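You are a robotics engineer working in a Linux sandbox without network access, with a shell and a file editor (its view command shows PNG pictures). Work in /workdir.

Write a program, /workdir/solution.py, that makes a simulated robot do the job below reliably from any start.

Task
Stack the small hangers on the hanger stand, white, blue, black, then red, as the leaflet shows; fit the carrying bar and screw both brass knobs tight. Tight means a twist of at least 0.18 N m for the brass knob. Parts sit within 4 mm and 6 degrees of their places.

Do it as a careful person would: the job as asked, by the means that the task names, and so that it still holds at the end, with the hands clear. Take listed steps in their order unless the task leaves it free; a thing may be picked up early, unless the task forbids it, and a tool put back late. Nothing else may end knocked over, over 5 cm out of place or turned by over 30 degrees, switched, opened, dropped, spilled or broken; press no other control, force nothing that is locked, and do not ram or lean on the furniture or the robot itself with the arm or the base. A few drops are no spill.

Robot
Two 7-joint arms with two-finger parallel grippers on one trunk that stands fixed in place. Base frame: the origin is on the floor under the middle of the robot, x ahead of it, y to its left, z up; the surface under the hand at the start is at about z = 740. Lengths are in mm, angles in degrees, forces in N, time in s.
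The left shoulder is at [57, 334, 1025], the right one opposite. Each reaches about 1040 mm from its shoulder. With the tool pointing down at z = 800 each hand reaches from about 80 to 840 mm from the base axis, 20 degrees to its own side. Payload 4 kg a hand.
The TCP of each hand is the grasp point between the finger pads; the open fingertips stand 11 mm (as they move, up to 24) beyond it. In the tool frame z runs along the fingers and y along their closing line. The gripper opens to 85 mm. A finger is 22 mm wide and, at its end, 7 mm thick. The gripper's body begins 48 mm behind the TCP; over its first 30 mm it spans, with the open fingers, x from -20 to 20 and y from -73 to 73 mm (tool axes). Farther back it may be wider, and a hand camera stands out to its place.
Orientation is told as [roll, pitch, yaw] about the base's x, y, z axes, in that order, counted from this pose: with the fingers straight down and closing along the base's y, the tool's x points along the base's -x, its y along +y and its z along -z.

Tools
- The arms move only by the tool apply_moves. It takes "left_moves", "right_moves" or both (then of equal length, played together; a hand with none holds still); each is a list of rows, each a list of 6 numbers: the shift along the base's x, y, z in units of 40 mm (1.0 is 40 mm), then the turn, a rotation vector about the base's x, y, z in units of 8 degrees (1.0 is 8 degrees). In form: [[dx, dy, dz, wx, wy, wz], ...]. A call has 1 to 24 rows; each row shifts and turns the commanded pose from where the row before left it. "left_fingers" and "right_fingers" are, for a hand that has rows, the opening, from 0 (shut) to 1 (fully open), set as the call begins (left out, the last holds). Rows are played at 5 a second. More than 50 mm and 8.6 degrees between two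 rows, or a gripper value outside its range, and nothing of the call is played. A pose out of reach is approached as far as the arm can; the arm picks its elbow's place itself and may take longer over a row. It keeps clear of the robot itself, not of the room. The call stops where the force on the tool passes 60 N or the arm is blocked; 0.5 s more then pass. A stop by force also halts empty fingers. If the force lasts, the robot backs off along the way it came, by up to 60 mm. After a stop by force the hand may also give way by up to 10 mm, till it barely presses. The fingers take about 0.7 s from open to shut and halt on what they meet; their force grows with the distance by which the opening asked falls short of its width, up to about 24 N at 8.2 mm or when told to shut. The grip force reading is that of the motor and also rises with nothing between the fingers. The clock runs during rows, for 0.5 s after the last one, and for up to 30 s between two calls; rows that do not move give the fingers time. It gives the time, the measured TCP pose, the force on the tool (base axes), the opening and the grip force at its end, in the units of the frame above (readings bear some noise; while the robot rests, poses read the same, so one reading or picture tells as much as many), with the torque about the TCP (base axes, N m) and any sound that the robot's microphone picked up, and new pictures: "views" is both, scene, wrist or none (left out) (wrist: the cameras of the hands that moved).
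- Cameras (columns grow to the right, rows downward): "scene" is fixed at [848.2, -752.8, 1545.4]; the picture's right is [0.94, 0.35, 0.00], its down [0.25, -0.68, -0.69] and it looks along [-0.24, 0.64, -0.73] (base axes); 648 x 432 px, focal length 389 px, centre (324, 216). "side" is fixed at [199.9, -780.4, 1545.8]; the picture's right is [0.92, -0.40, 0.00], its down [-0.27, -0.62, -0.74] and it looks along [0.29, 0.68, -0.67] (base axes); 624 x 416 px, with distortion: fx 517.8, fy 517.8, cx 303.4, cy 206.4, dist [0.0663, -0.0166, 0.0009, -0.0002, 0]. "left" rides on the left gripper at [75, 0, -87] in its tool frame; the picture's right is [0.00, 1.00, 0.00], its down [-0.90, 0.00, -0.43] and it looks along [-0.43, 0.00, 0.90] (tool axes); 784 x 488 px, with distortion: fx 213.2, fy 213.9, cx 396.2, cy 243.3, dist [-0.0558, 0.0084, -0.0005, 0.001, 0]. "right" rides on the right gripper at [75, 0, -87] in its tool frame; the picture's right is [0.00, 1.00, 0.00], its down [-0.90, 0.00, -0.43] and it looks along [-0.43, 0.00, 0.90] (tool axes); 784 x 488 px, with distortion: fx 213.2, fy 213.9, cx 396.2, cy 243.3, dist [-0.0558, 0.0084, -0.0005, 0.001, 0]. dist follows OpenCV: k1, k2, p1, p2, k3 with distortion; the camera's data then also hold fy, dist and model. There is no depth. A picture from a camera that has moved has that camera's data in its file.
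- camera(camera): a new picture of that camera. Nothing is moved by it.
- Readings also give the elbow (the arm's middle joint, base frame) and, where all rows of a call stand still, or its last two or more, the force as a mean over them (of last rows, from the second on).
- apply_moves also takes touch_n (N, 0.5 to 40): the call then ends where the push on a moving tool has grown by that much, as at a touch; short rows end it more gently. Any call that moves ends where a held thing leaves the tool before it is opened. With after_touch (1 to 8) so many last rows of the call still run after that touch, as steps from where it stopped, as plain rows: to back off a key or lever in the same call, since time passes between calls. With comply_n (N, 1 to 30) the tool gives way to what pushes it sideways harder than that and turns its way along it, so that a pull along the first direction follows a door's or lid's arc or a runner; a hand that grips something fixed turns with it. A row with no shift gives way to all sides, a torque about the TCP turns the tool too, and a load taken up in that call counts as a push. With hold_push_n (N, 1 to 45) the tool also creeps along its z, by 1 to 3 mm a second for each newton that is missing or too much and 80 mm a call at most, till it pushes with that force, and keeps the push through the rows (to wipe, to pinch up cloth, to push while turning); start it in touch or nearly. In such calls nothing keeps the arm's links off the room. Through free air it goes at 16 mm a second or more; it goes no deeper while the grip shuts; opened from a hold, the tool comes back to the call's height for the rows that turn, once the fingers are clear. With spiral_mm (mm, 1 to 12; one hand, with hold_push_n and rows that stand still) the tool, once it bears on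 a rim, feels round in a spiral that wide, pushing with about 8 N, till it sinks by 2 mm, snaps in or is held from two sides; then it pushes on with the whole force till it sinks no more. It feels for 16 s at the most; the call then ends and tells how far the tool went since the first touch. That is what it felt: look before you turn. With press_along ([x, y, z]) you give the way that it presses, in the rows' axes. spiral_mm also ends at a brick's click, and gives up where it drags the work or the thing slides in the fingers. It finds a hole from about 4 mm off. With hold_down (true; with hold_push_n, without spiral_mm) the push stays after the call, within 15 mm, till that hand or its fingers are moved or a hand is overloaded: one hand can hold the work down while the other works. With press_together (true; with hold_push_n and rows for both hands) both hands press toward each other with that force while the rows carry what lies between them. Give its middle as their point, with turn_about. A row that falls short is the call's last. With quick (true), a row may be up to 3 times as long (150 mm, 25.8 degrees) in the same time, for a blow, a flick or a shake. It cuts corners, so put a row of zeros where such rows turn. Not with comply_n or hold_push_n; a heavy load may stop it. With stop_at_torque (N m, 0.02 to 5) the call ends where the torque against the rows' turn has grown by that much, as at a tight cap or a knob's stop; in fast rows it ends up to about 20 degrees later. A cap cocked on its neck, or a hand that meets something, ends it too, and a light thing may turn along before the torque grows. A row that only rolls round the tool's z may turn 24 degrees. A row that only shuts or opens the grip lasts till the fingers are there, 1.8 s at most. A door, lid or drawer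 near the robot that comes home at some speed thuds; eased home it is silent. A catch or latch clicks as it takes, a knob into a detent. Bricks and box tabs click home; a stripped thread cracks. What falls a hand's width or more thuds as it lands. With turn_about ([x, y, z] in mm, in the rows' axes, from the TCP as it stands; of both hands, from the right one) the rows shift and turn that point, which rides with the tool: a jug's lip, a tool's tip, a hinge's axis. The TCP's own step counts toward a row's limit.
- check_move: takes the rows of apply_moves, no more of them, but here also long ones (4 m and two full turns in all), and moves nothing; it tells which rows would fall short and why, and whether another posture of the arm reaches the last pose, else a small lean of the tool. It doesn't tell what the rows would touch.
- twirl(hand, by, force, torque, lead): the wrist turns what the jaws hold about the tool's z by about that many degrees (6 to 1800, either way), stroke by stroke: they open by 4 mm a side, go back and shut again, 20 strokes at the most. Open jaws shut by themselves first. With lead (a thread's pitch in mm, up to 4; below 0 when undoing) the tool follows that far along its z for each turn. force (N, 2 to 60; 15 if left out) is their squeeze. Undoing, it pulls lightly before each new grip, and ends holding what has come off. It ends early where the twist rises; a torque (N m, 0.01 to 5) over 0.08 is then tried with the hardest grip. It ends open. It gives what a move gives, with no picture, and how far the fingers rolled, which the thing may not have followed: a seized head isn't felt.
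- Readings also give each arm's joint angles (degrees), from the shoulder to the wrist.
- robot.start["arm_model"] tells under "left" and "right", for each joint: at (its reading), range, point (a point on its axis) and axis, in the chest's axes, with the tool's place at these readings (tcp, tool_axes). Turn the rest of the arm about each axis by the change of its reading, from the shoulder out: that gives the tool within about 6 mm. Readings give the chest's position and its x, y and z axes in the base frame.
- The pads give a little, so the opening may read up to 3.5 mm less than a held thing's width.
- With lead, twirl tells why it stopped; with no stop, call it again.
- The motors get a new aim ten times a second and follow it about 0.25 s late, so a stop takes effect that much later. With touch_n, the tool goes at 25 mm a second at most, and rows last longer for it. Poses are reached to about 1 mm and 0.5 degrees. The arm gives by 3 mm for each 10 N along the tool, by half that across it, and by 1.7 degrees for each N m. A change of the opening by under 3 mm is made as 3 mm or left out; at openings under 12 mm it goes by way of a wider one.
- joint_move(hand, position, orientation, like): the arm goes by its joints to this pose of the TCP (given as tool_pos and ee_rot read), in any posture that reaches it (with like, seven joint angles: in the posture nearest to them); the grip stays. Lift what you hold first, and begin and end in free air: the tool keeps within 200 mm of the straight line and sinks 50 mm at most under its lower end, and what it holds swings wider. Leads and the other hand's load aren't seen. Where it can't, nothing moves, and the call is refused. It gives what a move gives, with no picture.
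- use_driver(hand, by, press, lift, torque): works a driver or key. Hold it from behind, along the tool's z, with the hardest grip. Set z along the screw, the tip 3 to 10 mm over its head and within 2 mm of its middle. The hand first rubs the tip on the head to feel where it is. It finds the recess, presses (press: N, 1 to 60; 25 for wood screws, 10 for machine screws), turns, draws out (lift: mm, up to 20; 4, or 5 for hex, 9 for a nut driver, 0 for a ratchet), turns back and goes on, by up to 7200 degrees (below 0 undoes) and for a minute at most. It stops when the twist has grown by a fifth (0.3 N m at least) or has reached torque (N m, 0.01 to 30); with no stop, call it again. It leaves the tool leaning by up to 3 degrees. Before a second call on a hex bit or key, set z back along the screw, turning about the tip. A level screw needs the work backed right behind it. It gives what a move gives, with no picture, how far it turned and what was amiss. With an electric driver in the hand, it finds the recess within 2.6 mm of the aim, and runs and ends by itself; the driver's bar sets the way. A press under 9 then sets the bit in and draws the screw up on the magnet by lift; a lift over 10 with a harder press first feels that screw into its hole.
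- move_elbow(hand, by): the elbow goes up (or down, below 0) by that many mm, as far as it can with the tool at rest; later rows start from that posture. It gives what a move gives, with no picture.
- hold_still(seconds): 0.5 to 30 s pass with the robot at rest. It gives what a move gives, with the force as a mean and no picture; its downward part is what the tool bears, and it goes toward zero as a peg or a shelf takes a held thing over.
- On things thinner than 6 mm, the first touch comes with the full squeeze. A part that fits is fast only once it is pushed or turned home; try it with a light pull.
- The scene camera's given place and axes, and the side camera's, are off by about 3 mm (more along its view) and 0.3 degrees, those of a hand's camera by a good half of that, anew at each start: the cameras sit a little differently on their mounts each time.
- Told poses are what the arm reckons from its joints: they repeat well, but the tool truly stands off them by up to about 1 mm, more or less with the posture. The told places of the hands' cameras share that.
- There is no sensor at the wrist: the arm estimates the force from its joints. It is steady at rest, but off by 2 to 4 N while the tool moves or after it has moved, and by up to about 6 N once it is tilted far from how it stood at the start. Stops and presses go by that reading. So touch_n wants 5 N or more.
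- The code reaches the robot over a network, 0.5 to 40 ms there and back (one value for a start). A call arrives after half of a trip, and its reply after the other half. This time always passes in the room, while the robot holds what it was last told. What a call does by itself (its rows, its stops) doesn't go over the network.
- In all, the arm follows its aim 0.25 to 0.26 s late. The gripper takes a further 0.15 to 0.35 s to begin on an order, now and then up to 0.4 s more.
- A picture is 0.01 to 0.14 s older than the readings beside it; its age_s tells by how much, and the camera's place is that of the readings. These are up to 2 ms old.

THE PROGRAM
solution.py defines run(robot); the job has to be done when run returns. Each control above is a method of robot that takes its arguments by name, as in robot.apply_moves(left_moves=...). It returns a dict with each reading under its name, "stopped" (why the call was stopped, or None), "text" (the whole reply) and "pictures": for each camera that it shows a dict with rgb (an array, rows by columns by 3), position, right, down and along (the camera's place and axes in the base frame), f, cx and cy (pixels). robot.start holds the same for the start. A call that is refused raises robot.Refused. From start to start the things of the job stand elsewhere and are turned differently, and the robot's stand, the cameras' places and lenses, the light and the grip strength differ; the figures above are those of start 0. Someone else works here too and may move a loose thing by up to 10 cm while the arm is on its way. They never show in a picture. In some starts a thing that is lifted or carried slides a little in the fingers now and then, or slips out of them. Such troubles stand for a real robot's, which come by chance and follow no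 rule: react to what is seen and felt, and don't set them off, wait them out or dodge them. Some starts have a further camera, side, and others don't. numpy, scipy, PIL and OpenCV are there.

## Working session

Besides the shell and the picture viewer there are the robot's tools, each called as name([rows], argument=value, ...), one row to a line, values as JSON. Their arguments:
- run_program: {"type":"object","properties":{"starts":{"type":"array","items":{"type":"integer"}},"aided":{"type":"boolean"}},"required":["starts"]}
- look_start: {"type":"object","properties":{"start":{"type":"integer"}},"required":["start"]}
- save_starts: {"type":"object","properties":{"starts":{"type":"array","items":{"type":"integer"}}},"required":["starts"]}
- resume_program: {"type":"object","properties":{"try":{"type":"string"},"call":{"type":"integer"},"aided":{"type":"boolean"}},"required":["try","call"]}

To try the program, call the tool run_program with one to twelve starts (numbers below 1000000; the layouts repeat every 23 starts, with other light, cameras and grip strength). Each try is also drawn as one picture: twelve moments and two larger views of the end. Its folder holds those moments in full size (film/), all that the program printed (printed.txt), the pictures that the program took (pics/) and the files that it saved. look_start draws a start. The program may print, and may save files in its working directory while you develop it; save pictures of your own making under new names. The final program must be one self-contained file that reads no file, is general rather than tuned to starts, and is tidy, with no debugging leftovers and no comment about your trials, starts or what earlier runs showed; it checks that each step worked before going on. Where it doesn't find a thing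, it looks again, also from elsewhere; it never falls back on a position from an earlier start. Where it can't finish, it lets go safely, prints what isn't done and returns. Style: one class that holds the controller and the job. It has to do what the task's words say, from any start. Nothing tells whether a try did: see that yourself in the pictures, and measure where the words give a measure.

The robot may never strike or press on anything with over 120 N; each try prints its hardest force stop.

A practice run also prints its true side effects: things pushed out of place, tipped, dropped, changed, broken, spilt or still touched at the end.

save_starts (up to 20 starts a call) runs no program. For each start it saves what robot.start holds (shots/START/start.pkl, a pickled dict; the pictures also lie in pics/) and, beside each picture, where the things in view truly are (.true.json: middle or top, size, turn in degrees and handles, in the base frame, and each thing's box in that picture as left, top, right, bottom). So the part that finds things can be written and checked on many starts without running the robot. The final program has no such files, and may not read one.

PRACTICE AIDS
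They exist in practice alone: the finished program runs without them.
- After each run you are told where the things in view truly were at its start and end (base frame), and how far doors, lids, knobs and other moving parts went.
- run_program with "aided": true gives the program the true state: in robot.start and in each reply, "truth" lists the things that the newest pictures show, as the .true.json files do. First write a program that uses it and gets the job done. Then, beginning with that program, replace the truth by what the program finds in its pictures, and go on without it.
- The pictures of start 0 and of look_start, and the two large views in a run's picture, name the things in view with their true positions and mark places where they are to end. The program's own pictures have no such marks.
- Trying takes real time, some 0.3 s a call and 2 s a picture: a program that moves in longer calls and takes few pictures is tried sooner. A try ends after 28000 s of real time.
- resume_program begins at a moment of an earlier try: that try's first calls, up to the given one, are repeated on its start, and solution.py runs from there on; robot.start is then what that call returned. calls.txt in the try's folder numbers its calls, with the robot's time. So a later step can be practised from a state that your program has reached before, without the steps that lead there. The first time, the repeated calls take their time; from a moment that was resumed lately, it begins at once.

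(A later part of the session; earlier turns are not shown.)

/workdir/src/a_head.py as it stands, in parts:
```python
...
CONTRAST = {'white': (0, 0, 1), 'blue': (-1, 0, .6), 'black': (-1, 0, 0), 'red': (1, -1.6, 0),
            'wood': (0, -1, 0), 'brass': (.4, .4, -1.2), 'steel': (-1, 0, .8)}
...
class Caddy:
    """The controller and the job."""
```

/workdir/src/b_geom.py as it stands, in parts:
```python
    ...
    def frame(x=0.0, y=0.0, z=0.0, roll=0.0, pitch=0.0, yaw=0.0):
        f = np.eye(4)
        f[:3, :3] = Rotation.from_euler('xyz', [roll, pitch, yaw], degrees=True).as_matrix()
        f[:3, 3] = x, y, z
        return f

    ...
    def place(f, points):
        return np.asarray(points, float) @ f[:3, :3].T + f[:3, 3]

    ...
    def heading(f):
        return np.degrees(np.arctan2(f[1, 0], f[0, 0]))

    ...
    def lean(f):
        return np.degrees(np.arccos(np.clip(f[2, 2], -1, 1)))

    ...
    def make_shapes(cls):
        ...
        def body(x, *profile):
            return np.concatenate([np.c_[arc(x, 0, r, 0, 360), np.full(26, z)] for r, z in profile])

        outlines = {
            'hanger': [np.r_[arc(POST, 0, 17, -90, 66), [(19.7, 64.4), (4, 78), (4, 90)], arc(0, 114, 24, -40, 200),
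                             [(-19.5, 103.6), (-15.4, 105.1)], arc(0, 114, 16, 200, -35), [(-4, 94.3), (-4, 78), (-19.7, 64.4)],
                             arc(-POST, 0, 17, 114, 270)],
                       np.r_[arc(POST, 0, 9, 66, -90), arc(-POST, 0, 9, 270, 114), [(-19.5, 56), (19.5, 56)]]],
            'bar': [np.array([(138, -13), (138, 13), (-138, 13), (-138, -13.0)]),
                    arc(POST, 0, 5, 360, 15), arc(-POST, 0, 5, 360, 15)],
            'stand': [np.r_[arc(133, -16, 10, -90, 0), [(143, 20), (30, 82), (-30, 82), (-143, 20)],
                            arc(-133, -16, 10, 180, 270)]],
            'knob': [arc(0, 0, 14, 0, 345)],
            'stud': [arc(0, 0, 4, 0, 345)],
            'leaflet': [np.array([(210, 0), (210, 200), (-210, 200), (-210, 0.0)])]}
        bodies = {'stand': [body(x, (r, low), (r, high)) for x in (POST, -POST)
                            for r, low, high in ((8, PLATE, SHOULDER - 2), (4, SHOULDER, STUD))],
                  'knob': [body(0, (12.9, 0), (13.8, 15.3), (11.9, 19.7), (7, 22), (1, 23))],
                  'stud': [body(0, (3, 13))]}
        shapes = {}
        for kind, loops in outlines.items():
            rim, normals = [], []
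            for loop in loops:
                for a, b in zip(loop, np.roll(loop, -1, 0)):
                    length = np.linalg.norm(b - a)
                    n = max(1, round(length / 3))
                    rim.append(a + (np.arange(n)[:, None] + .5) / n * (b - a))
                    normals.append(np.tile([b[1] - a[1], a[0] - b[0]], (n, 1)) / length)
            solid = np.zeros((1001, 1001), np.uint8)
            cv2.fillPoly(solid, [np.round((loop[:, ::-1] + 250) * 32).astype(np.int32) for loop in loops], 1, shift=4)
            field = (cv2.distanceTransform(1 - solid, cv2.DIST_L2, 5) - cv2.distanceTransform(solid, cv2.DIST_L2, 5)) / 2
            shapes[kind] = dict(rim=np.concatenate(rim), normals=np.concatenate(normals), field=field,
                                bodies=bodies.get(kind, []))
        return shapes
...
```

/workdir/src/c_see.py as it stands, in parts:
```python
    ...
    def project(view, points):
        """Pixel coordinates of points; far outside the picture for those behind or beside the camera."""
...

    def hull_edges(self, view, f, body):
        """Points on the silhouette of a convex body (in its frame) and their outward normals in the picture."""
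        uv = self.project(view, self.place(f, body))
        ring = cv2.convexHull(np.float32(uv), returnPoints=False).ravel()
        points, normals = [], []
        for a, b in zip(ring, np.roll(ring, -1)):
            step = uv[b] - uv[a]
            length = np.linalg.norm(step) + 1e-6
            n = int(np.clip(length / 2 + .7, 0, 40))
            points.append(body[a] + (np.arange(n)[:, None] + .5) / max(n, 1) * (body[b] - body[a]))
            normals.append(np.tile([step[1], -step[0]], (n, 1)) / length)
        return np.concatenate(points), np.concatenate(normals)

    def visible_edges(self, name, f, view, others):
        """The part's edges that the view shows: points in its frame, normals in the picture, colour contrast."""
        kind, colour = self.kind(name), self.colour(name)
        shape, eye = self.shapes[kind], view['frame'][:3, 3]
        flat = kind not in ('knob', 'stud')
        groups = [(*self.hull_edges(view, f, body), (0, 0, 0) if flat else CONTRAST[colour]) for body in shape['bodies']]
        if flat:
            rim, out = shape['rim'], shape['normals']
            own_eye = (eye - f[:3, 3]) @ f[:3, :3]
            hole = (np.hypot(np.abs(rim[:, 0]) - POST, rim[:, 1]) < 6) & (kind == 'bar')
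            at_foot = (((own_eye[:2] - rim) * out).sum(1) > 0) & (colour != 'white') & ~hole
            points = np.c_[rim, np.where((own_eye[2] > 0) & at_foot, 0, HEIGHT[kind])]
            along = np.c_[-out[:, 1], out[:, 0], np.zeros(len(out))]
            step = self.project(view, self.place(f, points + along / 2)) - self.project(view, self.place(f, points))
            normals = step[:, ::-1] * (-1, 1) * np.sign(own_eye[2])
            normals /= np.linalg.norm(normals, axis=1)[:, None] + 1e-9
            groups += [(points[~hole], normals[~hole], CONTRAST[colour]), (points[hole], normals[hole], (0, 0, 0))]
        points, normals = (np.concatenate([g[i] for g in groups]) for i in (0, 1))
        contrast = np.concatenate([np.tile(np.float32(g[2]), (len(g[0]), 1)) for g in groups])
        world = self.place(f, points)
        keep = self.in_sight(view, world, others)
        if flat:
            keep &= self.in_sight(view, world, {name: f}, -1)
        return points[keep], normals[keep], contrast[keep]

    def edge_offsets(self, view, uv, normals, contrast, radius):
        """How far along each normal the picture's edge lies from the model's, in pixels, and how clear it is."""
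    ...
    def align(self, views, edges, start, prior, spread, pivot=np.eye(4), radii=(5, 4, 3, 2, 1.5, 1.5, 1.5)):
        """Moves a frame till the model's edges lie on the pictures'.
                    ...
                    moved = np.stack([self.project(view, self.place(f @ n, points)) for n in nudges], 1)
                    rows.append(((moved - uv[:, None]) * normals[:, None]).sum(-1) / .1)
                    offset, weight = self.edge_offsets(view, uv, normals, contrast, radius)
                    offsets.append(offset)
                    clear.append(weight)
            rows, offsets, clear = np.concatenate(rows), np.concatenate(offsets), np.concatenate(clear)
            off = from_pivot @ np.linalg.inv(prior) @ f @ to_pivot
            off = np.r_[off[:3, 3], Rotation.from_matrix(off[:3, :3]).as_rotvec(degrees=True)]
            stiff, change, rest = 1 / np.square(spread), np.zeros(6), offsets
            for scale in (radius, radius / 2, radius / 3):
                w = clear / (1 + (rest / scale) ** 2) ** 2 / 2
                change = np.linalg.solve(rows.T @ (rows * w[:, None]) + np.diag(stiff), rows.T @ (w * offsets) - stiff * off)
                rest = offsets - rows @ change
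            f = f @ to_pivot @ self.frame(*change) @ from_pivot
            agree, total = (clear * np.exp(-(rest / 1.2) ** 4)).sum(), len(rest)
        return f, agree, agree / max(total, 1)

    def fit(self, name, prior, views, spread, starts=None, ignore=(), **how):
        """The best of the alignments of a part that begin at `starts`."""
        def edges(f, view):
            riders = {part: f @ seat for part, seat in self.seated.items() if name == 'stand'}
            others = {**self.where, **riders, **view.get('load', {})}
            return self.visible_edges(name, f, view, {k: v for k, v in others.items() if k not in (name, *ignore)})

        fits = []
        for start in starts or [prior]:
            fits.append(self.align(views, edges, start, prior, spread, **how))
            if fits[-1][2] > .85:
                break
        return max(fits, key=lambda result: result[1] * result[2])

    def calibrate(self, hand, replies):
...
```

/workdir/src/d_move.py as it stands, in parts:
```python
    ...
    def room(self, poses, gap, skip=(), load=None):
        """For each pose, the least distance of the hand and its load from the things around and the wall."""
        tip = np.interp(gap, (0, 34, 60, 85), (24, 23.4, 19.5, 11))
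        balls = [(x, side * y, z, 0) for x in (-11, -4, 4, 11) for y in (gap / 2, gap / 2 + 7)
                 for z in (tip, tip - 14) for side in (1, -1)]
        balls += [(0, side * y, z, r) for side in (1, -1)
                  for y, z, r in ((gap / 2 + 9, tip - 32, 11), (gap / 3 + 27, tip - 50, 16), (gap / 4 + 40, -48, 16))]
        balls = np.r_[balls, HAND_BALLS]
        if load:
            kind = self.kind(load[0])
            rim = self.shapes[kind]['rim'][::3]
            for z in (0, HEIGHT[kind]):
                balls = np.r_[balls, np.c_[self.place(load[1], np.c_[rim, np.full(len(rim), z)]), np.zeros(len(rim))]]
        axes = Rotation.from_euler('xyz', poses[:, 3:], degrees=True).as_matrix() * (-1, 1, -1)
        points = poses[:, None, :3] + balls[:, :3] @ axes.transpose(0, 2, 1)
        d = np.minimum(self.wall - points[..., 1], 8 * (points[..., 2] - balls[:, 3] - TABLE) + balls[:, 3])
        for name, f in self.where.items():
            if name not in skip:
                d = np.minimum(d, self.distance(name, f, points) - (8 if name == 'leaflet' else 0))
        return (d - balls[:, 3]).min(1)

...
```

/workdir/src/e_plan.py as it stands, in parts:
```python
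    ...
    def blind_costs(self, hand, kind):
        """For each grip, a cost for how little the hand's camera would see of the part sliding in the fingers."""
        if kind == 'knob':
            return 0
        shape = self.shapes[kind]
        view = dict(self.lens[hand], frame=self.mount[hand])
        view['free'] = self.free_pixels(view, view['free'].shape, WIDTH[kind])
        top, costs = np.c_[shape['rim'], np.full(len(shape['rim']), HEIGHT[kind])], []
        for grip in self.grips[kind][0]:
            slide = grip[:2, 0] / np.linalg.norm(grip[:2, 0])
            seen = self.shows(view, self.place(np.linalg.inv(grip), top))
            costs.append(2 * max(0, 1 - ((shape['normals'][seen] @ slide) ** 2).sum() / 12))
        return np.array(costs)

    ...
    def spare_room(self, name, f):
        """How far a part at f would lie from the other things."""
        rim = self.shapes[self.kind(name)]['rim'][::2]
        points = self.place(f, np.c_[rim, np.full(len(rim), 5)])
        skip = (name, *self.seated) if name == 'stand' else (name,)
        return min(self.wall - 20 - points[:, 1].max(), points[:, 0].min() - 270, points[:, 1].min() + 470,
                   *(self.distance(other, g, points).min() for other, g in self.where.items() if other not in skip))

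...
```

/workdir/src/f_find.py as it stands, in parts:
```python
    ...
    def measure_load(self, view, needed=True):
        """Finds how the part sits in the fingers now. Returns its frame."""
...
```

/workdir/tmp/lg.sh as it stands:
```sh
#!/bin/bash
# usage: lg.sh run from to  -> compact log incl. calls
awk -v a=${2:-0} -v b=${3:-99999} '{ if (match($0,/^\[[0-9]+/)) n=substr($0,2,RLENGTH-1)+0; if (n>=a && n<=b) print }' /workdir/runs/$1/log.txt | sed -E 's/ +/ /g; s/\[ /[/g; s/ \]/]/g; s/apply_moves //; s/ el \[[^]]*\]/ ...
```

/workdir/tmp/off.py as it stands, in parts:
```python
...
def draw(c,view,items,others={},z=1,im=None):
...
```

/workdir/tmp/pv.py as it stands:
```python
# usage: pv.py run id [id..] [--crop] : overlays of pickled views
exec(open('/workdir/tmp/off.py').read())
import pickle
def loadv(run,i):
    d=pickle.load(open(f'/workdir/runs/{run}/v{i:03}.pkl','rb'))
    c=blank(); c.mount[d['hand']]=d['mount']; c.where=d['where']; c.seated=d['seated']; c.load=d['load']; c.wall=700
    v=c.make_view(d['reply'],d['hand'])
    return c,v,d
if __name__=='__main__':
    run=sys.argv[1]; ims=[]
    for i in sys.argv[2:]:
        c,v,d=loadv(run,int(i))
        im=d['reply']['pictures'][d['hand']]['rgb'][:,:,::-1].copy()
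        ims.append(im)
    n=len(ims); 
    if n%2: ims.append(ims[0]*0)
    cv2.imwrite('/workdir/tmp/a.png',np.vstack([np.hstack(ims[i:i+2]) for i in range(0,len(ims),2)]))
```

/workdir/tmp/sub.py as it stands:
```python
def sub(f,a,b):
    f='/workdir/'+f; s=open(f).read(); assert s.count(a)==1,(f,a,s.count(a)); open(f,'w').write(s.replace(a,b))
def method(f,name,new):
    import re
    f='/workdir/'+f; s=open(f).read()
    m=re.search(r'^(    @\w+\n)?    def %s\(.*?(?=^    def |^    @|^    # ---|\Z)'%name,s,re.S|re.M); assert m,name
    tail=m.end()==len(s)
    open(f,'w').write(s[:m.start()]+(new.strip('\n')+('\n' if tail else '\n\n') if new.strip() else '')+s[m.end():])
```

View /workdir/tmp/a.png

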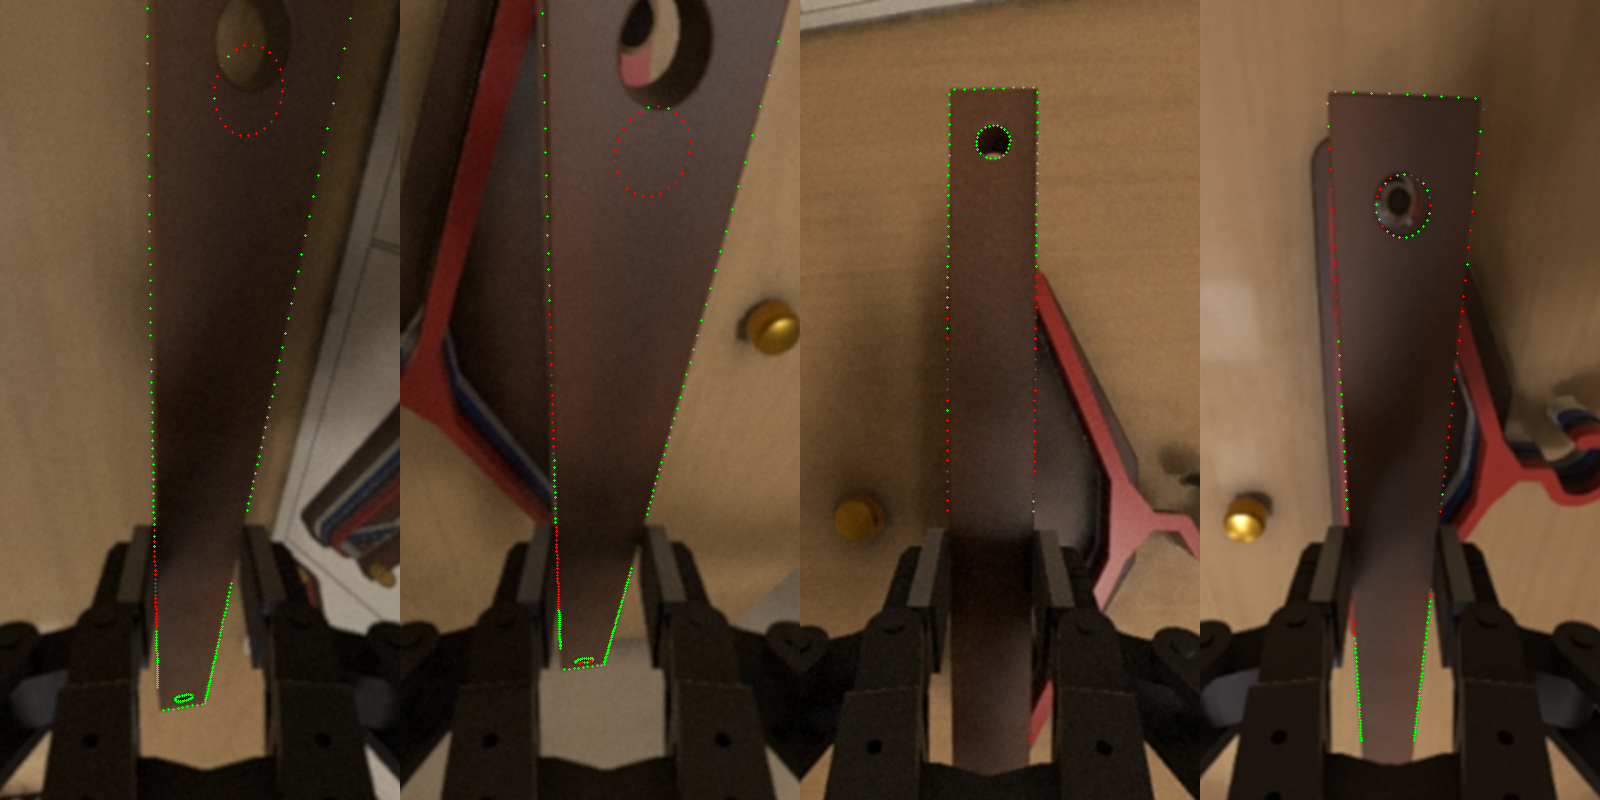

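```bash
cd /workdir; cat > tmp/k3.py <<'E'
import sys; A=sys.argv; __name__='x'
exec(open('/workdir/tmp/pv.py').read())
import re,os
def terr(c,T,name,f):
    kind=c.kind(name); nm={'hanger':'small hanger','knob':'brass knob','bar':'carrying bar','stand':'hanger stand'}[kind]
    p=c.place(f,{'hanger':(0,60.5,5),'knob':(0,0,11),'bar':(0,0,6),'stand':(0,28,60)}[kind]); T=[t for t in T if t['name']==nm]
    if not T: return None
    t=min(T,key=lambda t:np.linalg.norm(p-t['centre']))
    return np.r_[(p-t['centre'])@c.frame(yaw=c.heading(f))[:3,:3],0 if kind=='knob' else (c.heading(f)-t['yaw']+90)%180-90,c.lean(f)-t['tilt']]
def evalu(runs,want,verbose=True):
  E=[]
  for run in runs:
    load=None; out=[]
    for line in open(f'/workdir/runs/{run}/log.txt'):
        if 'PICK' in line: load=None
        m=re.search(r'fit measure_load (.*) \[(\d+)\]',line)
        if m and Caddy.kind(m[1])==want:
            c,v,d=loadv(run,int(m[2]))
            if load: c.load=load
            R=[]; fit=c.fit; c.fit=lambda *a,**k:(R.append(fit(*a,**k)),R[-1])[1]
            t=time.time(); f=c.measure_load(v,False); load=c.load; e=terr(c,d['reply']['truth'],m[1],f)
            if e is None: continue
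            E.append(np.r_[e,R[-1][2],time.time()-t]); out.append(f"{m[2]}:{e[0]:.1f},{e[1]:.1f},{e[2]:.1f}|{R[-1][2]:.2f}")
    if verbose: print(run,*out)
  E=np.array(E); print('mean',E.mean(0),'\nsd',E.std(0),'\nmax',np.abs(E).max(0),'min share',E[:,5].min())
if len(A)>1: evalu(A[2:],A[1])
E
python3 - <<'E'
exec(open('/workdir/tmp/sub.py').read())
sub('src/b_geom.py',"n = max(1, round(length / 3))","n = max(1, round(length))")
sub('src/b_geom.py',"[np.array([(138, -13), (138, 13), (-138, 13), (-138, -13.0)]),","[np.array([(138, -12.8), (138, 12.8), (-138, 12.8), (-138, -12.8)]),")
sub('src/d_move.py',"['rim'][::3]","['rim'][::8]")
sub('src/e_plan.py',"['rim'][::2]","['rim'][::6]")
sub('src/e_plan.py',"** 2).sum() / 12))","** 2).sum() / 30))")
sub('src/c_see.py',"""            normals /= np.linalg.norm(normals, axis=1)[:, None] + 1e-9
            groups += [(points[~hole], normals[~hole], CONTRAST[colour]), (points[hole], normals[hole], (0, 0, 0))]
""","""            length = np.linalg.norm(normals, axis=1) + 1e-9
            normals /= length[:, None]
            spaced = np.diff(np.cumsum(np.minimum(length * (1 + hole), 2)) // 2, prepend=0) > 0     # evenly in pixels
            groups += [(points[part], normals[part], contrast)
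                       for part, contrast in ((spaced & ~hole, CONTRAST[colour]), (spaced & hole, (0, 0, 0)))]
""")
E
python3 tmp/k3.py bar 014_start9 015_start2 015_start3 015_start9 017_start1 017_start2 017_start3 017_start9
```

```text
014_start9 38:0.2,-0.0,-0.3|0.97 39:0.2,0.1,0.3|0.72 40:0.4,0.1,-1.2|0.67 41:0.4,-0.2,-0.6|0.67 42:0.0,-0.1,-1.0|0.64
015_start2 38:-0.5,0.3,-1.2|0.88
015_start3 50:0.5,0.5,1.4|0.69
015_start9 38:-0.3,-0.0,-1.3|0.98 39:0.1,-0.4,-0.9|0.77 40:-0.1,0.1,-0.3|0.71 41:-0.1,0.6,-0.6|0.68 42:0.2,0.3,0.0|0.68
017_start1 43:0.4,0.3,1.7|0.81 44:1.0,0.5,3.3|0.67 45:1.4,-0.1,3.6|0.63 46:1.5,-0.3,4.8|0.56 47:1.0,0.0,3.7|0.46 48:1.3,-0.3,3.7|0.70 49:1.8,0.1,3.6|0.60 50:2.1,-0.7,4.6|0.60 51:1.5,-0.8,4.8|0.62
017_start2 38:0.0,0.0,-0.7|0.96 39:-0.2,-0.1,-1.7|0.88 40:-0.0,-0.1,-1.1|0.62 41:0.3,-0.7,-0.7|0.54 42:0.1,-0.6,-0.5|0.48
017_start3 43:1.2,0.0,-2.5|0.86 44:0.3,0.1,-1.6|0.90 45:1.1,0.4,-2.7|0.63 46:0.3,0.3,-3.1|0.71 47:1.2,0.7,-1.5|0.88 48:1.0,0.2,-2.7|0.73 49:0.8,0.7,-2.7|0.71 50:1.1,0.1,-2.1|0.88 51:-0.4,0.6,-2.4|0.72 52:1.0,0.7,-2.7|0.69 53:0.8,-0.0,-1.2|0.88 54:0.5,1.0,-2.4|0.72 55:0.5,0.5,-2.6|0.73 56:0.5,-0.2,-2.4|0.87 63:1.1,0.0,-0.7|0.86 64:1.2,0.4,-0.4|0.74 65:1.3,0.3,-0.9|0.68 66:1.4,0.7,-0.6|0.61 67:1.0,0.4,0.1|0.54
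017_start9 38:-0.5,-0.4,-0.8|0.97 39:0.1,-0.4,-1.2|0.74 40:0.2,-0.1,-1.0|0.66 41:0.3,0.3,-0.8|0.67 42:-0.5,-0.0,-1.0|0.62
mean [ 0.57  0.1  -0.33 -0.14  0.07  0.72  0.6 ] 
sd [0.63 0.39 2.15 0.33 0.85 0.13 0.33] 
max [2.08 1.   4.82 0.74 2.62 0.98 0.89] min share 0.4566318009865811
```

```bash
cd /workdir; R="014_start9 015_start1 015_start2 015_start3 015_start9 017_start1 017_start2 017_start3 017_start9"; cat > tmp/k4.py <<'E'
import sys; R=sys.argv[1:]; sys.argv=sys.argv[:1]
exec(open('/workdir/tmp/k3.py').read())
for k in R[0].split(','): print(k); evalu(R[2:],k,R[1]=='v')
E
python3 tmp/k4.py hanger,knob q $R; python3 - <<'E'
exec(open('/workdir/tmp/sub.py').read())
sub('src/c_see.py',"""            stiff, change, rest = 1 / np.square(spread), np.zeros(6), offsets
""","""            rows, off = np.c_[rows, np.ones(len(rows))], np.r_[off, 0]      # blur makes things look fatter or thinner
            stiff, change, rest = 1 / np.square((*spread, .6)), None, offsets
""")
sub('src/c_see.py',"self.frame(*change) @ from_pivot","self.frame(*change[:6]) @ from_pivot")
E
python3 tmp/k4.py bar v $R;  python3 tmp/k4.py hanger,knob q $R
```

```text
hanger
mean [ 0.03 -0.59  0.22 -0.1  -0.04  0.83  0.6 ] 
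sd [0.92 0.44 0.54 0.28 0.71 0.14 0.68] 
max [2.21 1.73 1.62 0.77 1.97 0.98 1.82] min share 0.36350607803295343
knob
mean [ 0.98 -0.1  -1.21  0.   -3.53  0.78  0.21] 
sd [ 0.86  0.37  0.95  0.   12.51  0.14  0.15] 
max [ 2.38  0.97  3.1   0.   46.9   0.91  0.34] min share 0.33226354921984924
bar
014_start9 38:0.2,-0.0,1.3|0.94 39:0.0,0.2,-0.7|0.74 40:0.4,0.2,-2.2|0.66 41:0.4,-0.2,-1.3|0.68 42:-0.2,-0.0,-1.1|0.63
015_start1
015_start2 38:-0.5,0.3,-0.5|0.87
015_start3 50:0.3,0.5,1.4|0.69
015_start9 38:-0.3,-0.0,-1.2|0.98 39:0.1,-0.4,0.4|0.78 40:-0.1,0.0,-0.3|0.71 41:-0.1,0.6,-0.7|0.69 42:0.1,0.2,-1.0|0.67
017_start1 43:0.1,0.3,1.3|0.81 44:1.0,0.5,3.2|0.67 45:1.4,-0.1,3.6|0.63 46:1.6,-0.3,4.9|0.56 47:1.2,0.0,3.8|0.46 48:1.4,-0.3,3.9|0.71 49:1.8,0.1,3.8|0.60 50:1.9,-0.7,4.8|0.61 51:1.3,-0.7,4.7|0.62
017_start2 38:0.1,0.0,-0.0|0.96 39:-0.2,-0.2,-0.7|0.88 40:-0.0,-0.2,-0.2|0.61 41:0.3,-0.8,0.6|0.56 42:0.1,-0.6,-0.0|0.47
017_start3 43:-7.5,-0.8,0.5|0.89 44:-6.3,-0.3,-0.1|0.91 45:0.9,0.4,-2.3|0.64 46:-0.1,0.2,-2.9|0.72 47:0.9,0.6,-0.6|0.91 48:0.7,0.2,-2.0|0.77 49:0.4,0.6,-2.3|0.75 50:0.8,-0.0,-1.4|0.91 51:0.1,0.4,-1.6|0.75 52:0.9,0.6,-2.3|0.72 53:0.6,-0.1,-0.6|0.90 54:0.3,1.0,-2.0|0.75 55:0.3,0.6,-2.3|0.75 56:0.4,-0.1,-2.4|0.86 63:1.1,0.0,-0.7|0.86 64:1.3,0.4,-0.3|0.74 65:1.4,0.4,-0.5|0.68 66:1.5,0.7,-0.2|0.62 67:0.6,0.3,0.3|0.55
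017_start9 38:-0.5,-0.3,0.7|0.95 39:-0.1,-0.4,-0.9|0.75 40:0.1,-0.1,-0.9|0.67 41:0.6,0.3,-1.8|0.66 42:-0.1,-0.0,-0.6|0.61
mean [ 0.21  0.05  0.02 -0.14  0.13  0.73  0.56] 
sd [1.59 0.4  2.05 0.32 0.78 0.13 0.32] 
max [7.55 1.03 4.91 0.71 2.63 0.98 0.88] min share 0.45958138925576636
hanger
mean [-0.01 -0.66  0.5  -0.1  -0.09  0.86  0.55] 
sd [0.93 0.42 0.54 0.28 0.63 0.14 0.71] 
max [2.06 1.79 1.88 0.71 1.9  0.98 1.86] min share 0.3618214344473832
knob
mean [ 0.95 -0.11 -1.03  0.   -3.53  0.83  0.12] 
sd [ 0.82  0.37  0.95  0.   12.51  0.15  0.17] 
max [ 2.2   0.98  3.1   0.   46.9   0.92  0.44] min share 0.2932322790981989
```

```bash
cd /workdir; python3 - <<'E'
exec(open('/workdir/tmp/sub.py').read())
sub('src/c_see.py',"""        fits = []
        for start in starts or [prior]:
            fits.append(self.align(views, edges, start, prior, spread, **how))
            if fits[-1][2] > .85:
                break
        return max(fits, key=lambda result: result[1] * result[2])
""","""        fits = []
        for start in starts or [prior]:
            fits.append(self.align(views, edges, start, prior, spread, **how))
            if fits[-1][2] > .95:
                break
        return max(fits, key=lambda result: result[1] * result[2] * (1.05 if result is fits[0] else 1))
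""")
E
python3 tmp/k4.py bar q 014_start9 015_start2 015_start3 015_start9 017_start1 017_start2 017_start3 017_start9; for r in 015_start1 017_start1; do echo $r; W=175 tmp/lg.sh $r | grep -B3 -A1 -E "TROUBLE" | grep -v FREE; done
```

```text
bar
mean [ 0.5   0.06  0.15 -0.14  0.19  0.73  0.82] 
sd [0.6  0.39 1.98 0.32 0.8  0.13 0.24] 
max [1.97 1.03 4.74 0.73 2.63 0.98 1.04] min share 0.4479721900075038
015_start1
017_start1
[38 t69] lower -> -0.6000000000000227
[39 t72] . left 5 [673.7 355.9 765. 0.2 0. -90.5] F [-1.5 0.9 1.1] Tz 0.21 gap 7.2 20.8 q7 -79.7 -88 
[40 t74] . left 7 [673.3 355.8 809.8 0.2 0. -90.5] F [-1.2 2.2 0.2] Tz -0.02 gap 0.0 15.8 q7 -80.0 -88 stopped in row 7 (left hand): the held thing left the tool; the commande
[40 t74] TROUBLE the left arm stopped: stopped in row 7 (left hand): the held thing left the tool; the commanded pose is now the measured one ['install', 'fetch', 'pick', 'pic
--
[169 t318] . right 1 [569.9 -385.1 811.2 0.2 -0.2 149.8] F [1.3 1.6 0.1] Tz -0.03 gap 27.9 20.8 q7 -14.2 -25 
[169 t318] fit measure_load first knob [54] [568.8 -384.6 784.5 0.2 -0.2 149.8] d [0.1 0. -0.2 -0. -0. 0.] n48 sh0.78 err [-0.1 0.4 -0.5] 0.0 tilt 0
[170 t321] . right 19 [575.3 -281.3 924.7 0.4 0.2 158.1] F [1.7 1.4 1.7] Tz 0.06 gap 0.0 17.2 q7 -21.5 -28 stopped in row 8 (right hand): the held thing left the tool; the com
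[170 t321] TROUBLE the right arm stopped: stopped in row 8 (right hand): the held thing left the tool; the commanded pose is now the measured one ['install', 'mount_knob', 'st
--
[197 t375] . right 7 [581.3 -318. 811.9 0. 0. 89.8] F [1.1 2.1 -0.5] Tz -0.01 gap 29.7 21.2 q7 -66.0 -92 
[198 t376] . right 1 [581.1 -318. 811.5 0.1 0. 89.8] F [1.1 2. -0.4] Tz -0.01 gap 29.7 20.9 q7 -66.0 -92 
[198 t376] fit measure_load first knob [60] [581.1 -317.6 790.8 0.1 0. 89.8] d [0.2 -0.1 5.9 -0. 0. -0.] n22 sh0.33 err [0.1 0.4 2.8] 0.0 tilt 47
[198 t376] TROUBLE the first knob is not seen in the hand ['install', 'fetch', 'pick', 'pick', 'measure_load']
--
[200 t382] . right 13 [420.1 -120.1 811.7 0. 0.2 179.9] F [1.5 0.8 -0.1] Tz 0.04 gap 29.7 20.5 q7 -18.7 -31 
[201 t382] . right 1 [420.5 -120.2 812. 0. 0.2 179.9] F [1.6 0.8 -0.1] Tz 0.04 gap 29.7 20.6 q7 -18.8 -31 
[201 t382] fit measure_load first knob [61] [420.1 -120.2 792.3 -0. 0.2 179.9] d [0.2 -0. 6.9 -0. 0. -0.] n22 sh0.33 err [-0.9 -0.2 4.3] 0.0 tilt 47
[201 t382] TROUBLE the first knob is not seen in the hand ['free_hands', 'lay_aside', 'put_down', 'measure_load']
[201 t382] Traceback (most recent call last):
```

```bash
cd /workdir; W=175 tmp/lg.sh 017_start1 171 198 | grep -E "knob|PICK" | grep -v match | tail -12; cat > tmp/k5.py <<'E'
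import sys; A=sys.argv; __name__='x'
exec(open('/workdir/tmp/pv.py').read())
ims=[]
for run,i in [a.split(':') for a in A[1:]]:
    c,v,d=loadv(run,int(i))
    T=[t for t in d['reply']['truth'] if t['name']=='brass knob']
    t=min(T,key=lambda t:np.linalg.norm(v['tool'][:3,3]-t['centre'])); print(t)
    z=6; uv=c.project(v,np.array(t['centre'],float)).astype(int); x0,y0=uv[0]-40,uv[1]-40
    raw=cv2.resize(d['reply']['pictures'][d['hand']]['rgb'][:,:,::-1].copy(),None,fx=z,fy=z,interpolation=cv2.INTER_CUBIC)
    ims.append(raw[y0*z:(y0+80)*z,x0*z:(x0+80)*z])
cv2.imwrite('/workdir/tmp/a.png',np.hstack(ims))
E
python3 tmp/k5.py 017_start1:53 017_start1:59 017_start1:60
```

```text
[190 t361] fit find first knob [55, 56, 57, 58] [582.1 -320. 739.9 -0. -0. 0.] d [-1.9 -2. -0.1 -0. -0. 0.] n98 sh0.80 err [0.1 -2. -3.1] 0.0 tilt 47
[190 t361] fit find second knob [55, 56, 57, 58] [543.2 82.9 740. -0. -0. 0.] d [-1.8 -1.1 0. -0. -0. 0.] n40 sh0.92 err [-0.8 -0.1 0.] 0.0 tilt 0
[190 t361] INSTALL first knob
[190 t361] PICK first knob right [0. 0. 27. 0. 0. 0.]
[192 t367] fit find first knob [59] [581.7 -317.6 740.1 -0. 0. -0.] d [-0.4 2.3 0.1 -0. 0. -0.1] n38 sh0.62 err [-0.3 0.4 -2.9] 0.0 tilt 47
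[192 t367] fit find first knob [59] [581.8 -317.5 740.1 -0. -0. -0.] d [0.8 0.5 0.1 -0. -0. -0.] n37 sh0.61 err [-0.2 0.5 -2.9] 0.0 tilt 47
[198 t376] fit measure_load first knob [60] [581.1 -317.6 790.8 0.1 0. 89.8] d [0.2 -0.1 5.9 -0. 0. -0.] n22 sh0.33 err [0.1 0.4 2.8] 0.0 tilt 47
[198 t376] TROUBLE the first knob is not seen in the hand ['install', 'fetch', 'pick', 'pick', 'measure_load']
{'name': 'brass knob', 'centre': [570.0, -385.0, 751.0], 'size': [28.0, 28.0, 23.0], 'yaw': 107.0, 'tilt': 0, 'foot_top_z': [740.0, 763.0]}
{'name': 'brass knob', 'centre': [582.0, -318.0, 754.0], 'size': [28.0, 28.0, 23.0], 'yaw': 145.0, 'tilt': 47, 'foot_top_z': [733.0, 775.0]}
{'name': 'brass knob', 'centre': [581.0, -318.0, 799.0], 'size': [28.0, 28.0, 23.0], 'yaw': 145.0, 'tilt': 47, 'foot_top_z': [777.0, 820.0]}
```

View /workdir/tmp/a.png

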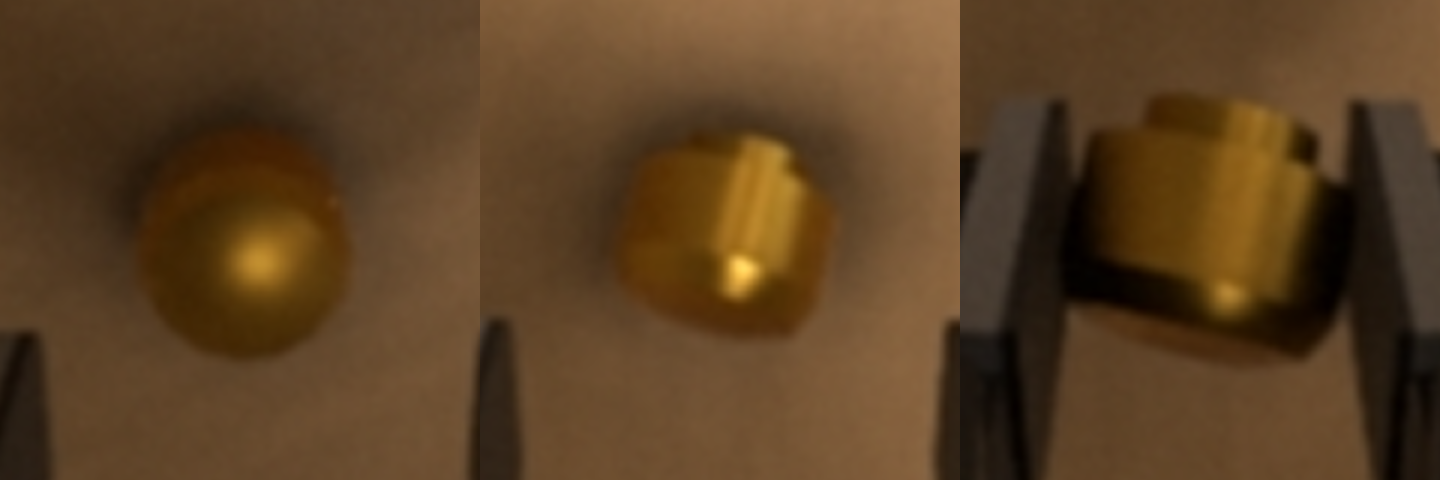

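```bash
cd /workdir; python3 - <<'E'
exec(open('/workdir/tmp/sub.py').read())
method('src/c_see.py','hull_edges','''
    def hull_edges(self, view, f, body, bodies):
        """Points on the silhouette of a convex body among others (in its frame), and their normals in the picture."""
        uv = self.project(view, self.place(f, body))
        ring = cv2.convexHull(np.float32(uv), returnPoints=False).ravel()
        points, normals = [], []
        for a, b in zip(ring, np.roll(ring, -1)):
            step = uv[b] - uv[a]
            length = np.linalg.norm(step) + 1e-6
            n = int(np.clip(length / 2 + .7, 0, 40))
            points.append(body[a] + (np.arange(n)[:, None] + .5) / max(n, 1) * (body[b] - body[a]))
            normals.append(np.tile([step[1], -step[0]], (n, 1)) / length)
        points, normals = np.concatenate(points), np.concatenate(normals)
        for hull in (cv2.convexHull(np.float32(self.project(view, self.place(f, other)))) for other in bodies):
            outer = [cv2.pointPolygonTest(hull, tuple(p), True) < .5 for p in self.project(view, self.place(f, points))]
            points, normals = points[outer], normals[outer]
        return points, normals
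''')
sub('src/c_see.py',"""        groups = [(*self.hull_edges(view, f, body), (0, 0, 0) if flat else CONTRAST[colour]) for body in shape['bodies']]
""","""        groups = [(*self.hull_edges(view, f, body, [] if flat else shape['bodies']), (0, 0, 0) if flat else CONTRAST[colour])
                  for body in shape['bodies']]
""")
E
cat > tmp/k6.py <<'E'
import sys; sys.argv=sys.argv[:1]
exec(open('/workdir/tmp/k3.py').read())
from scipy.optimize import minimize
S=[]
for run in ['015_start9','017_start1','017_start2','017_start3','017_start9']:
    for line in open(f'/workdir/runs/{run}/log.txt'):
        m=re.search(r'fit (find|measure_load) (\w+ knob) \[(\d+)\]',line)
        if m and (run,m[3]) not in [s[:2] for s in S]:
            c,v,d=loadv(run,int(m[3])); T=[t for t in d['reply']['truth'] if t['name']=='brass knob']
            t=min(T,key=lambda t:np.linalg.norm(v['tool'][:3,3]-t['centre']))
            if t['tilt'] in (0,47): S.append((run,m[3],c,v,t,m[1]))
a=np.radians(np.arange(0,360,15))
def body(*pr): return np.concatenate([np.c_[r*np.cos(a),r*np.sin(a),0*a+z] for r,z in pr])
def model(p):
    rb,h0,z1,k=p; t=np.radians([20,40,60,80])
    return [body((rb,0),(rb,h0)),body((14,h0),(14,z1),*zip(14*np.cos(t)**k,z1+(23-z1)*np.sin(t)**k))]
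AZ={}
def ev(p,verbose=False):
    tot=0; ims=[]
    for run,i,c,v,t,w in S:
        c.shapes['knob']['bodies']=model(p); c.where={}; c.seated={}
        F=[c.frame(*t['centre'])@c.frame(pitch=t['tilt'],yaw=y)@c.frame(z=-11.5) for y in (AZ.get(i) or range(0,360,20) if t['tilt'] else [0])]
        R=[c.fit('first knob',f,[v],(3,3,.5,3,3,.1) if t['tilt'] else (3,3,.5,.1,.1,.1),radii=(2,1.5,1.5,1),pivot=c.frame(z=11.5)) for f in F]
        j=int(np.argmax([r[2] for r in R])); f,n,sh=R[j]
        if t['tilt'] and i not in AZ: AZ[i]=[20*j]
        P,N,C=c.visible_edges('first knob',f,v,{}); o,wt=c.edge_offsets(v,c.project(v,c.place(f,P)),N,C,1.5)
        o=o-np.median(o); e=(wt*np.minimum(o*o,1)).sum()/wt.sum(); tot+=e*(3 if t['tilt'] else 1)
        if verbose:
            print(run,i,w,t['tilt'],(c.place(f,(0,0,11.5))-t['centre'])@v['tool'][:3,:3],f'{sh:.2f} {e**.5:.2f}',[round(r[2],2) for r in R] if len(R)>1 else '')
            z=5; uv=c.project(v,np.array(t['centre'],float)).astype(int); x0,y0=uv[0]-32,uv[1]-32
            ims.append(draw(c,v,{'first knob':f},{},z)[y0*z:(y0+64)*z,x0*z:(x0+64)*z])
    if verbose: ims+=[ims[0]*0]*(-len(ims)%5); cv2.imwrite('/workdir/tmp/a.png',np.vstack([np.hstack(ims[i:i+5]) for i in range(0,len(ims),5)]))
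    return tot
p0=np.array([9,5,17,1]); print(len(S),ev(p0))
r=minimize(ev,p0,method='Nelder-Mead',options=dict(maxfev=120,initial_simplex=[p0,*(p0+np.diag([.7,-1,-1.5,-.2]))])); print(r.x,r.fun); AZ.clear(); ev(r.x,True)
E
python3 tmp/k6.py
```

```text
23 6.4622041338545815
[ 8.96  4.73 16.85  0.89] 5.9135047424681195
015_start9 44 find 0 [0.69 0.52 0.01] 0.73 0.56 
015_start9 45 find 0 [ 0.63 -0.22  0.04] 0.96 0.37 
015_start9 46 measure_load 0 [ 0.31 -0.48  0.04] 0.99 0.29 
015_start9 47 measure_load 0 [-0.04 -0.51  0.03] 0.98 0.29 
017_start1 53 find 0 [ 0.66 -0.15  0.03] 0.93 0.40 
017_start1 54 measure_load 0 [ 0.41 -0.23  0.06] 0.95 0.34 
017_start1 59 find 47 [ 1.74 -0.26 -1.11] 0.74 0.58 [np.float64(0.56), np.float64(0.49), np.float64(0.49), np.float64(0.74), np.float64(0.62), np.float64(0.5), np.float64(0.49), np.float64(0.6), np.float64(0.55), np.float64(0.65), np.float64(0.44), np.float64(0.46), np.float64(0.4), np.float64(0.55), np.float64(0.41), np.float64(0.39), np.float64(0.44), np.float64(0.5)]
017_start1 60 measure_load 47 [ 1.32  0.68 -0.87] 0.86 0.52 [np.float64(0.39), np.float64(0.42), np.float64(0.38), np.float64(0.81), np.float64(0.86), np.float64(0.41), np.float64(0.43), np.float64(0.43), np.float64(0.34), np.float64(0.44), np.float64(0.44), np.float64(0.38), np.float64(0.41), np.float64(0.44), np.float64(0.38), np.float64(0.36), np.float64(0.42), np.float64(0.36)]
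017_start1 61 measure_load 47 [-0.3   0.14  0.22] 0.97 0.30 [np.float64(0.4), np.float64(0.43), np.float64(0.47), np.float64(0.39), np.float64(0.31), np.float64(0.43), np.float64(0.45), np.float64(0.41), np.float64(0.97), np.float64(0.42), np.float64(0.42), np.float64(0.35), np.float64(0.38), np.float64(0.27), np.float64(0.47), np.float64(0.42), np.float64(0.42), np.float64(0.45)]
017_start2 44 find 0 [ 1.87 -0.01  0.06] 0.79 0.52 
017_start2 45 measure_load 0 [1.73 0.2  0.12] 0.94 0.34 
017_start2 46 measure_load 0 [ 0.12 -0.03  0.07] 0.92 0.36 
017_start3 9 find 0 [0.25 0.67 0.03] 0.84 0.52 
017_start3 10 measure_load 0 [0.03 0.35 0.06] 0.89 0.43 
017_start3 11 measure_load 0 [0.52 0.66 0.06] 0.83 0.42 
017_start3 12 find 0 [ 0.54 -0.2   0.04] 0.83 0.49 
017_start3 69 find 0 [ 0.77 -0.54  0.04] 0.87 0.44 
017_start3 70 measure_load 0 [0.76 0.52 0.07] 0.94 0.33 
017_start9 44 find 0 [0.82 0.68 0.02] 0.89 0.48 
017_start9 45 measure_load 0 [0.77 0.08 0.06] 0.98 0.32 
017_start9 46 measure_load 0 [-0.74  0.16 -0.  ] 0.62 0.66 
017_start9 48 find 0 [0.85 0.11 0.01] 0.86 0.58 
017_start9 49 measure_load 0 [ 0.4  -0.12  0.05] 0.98 0.37 
```

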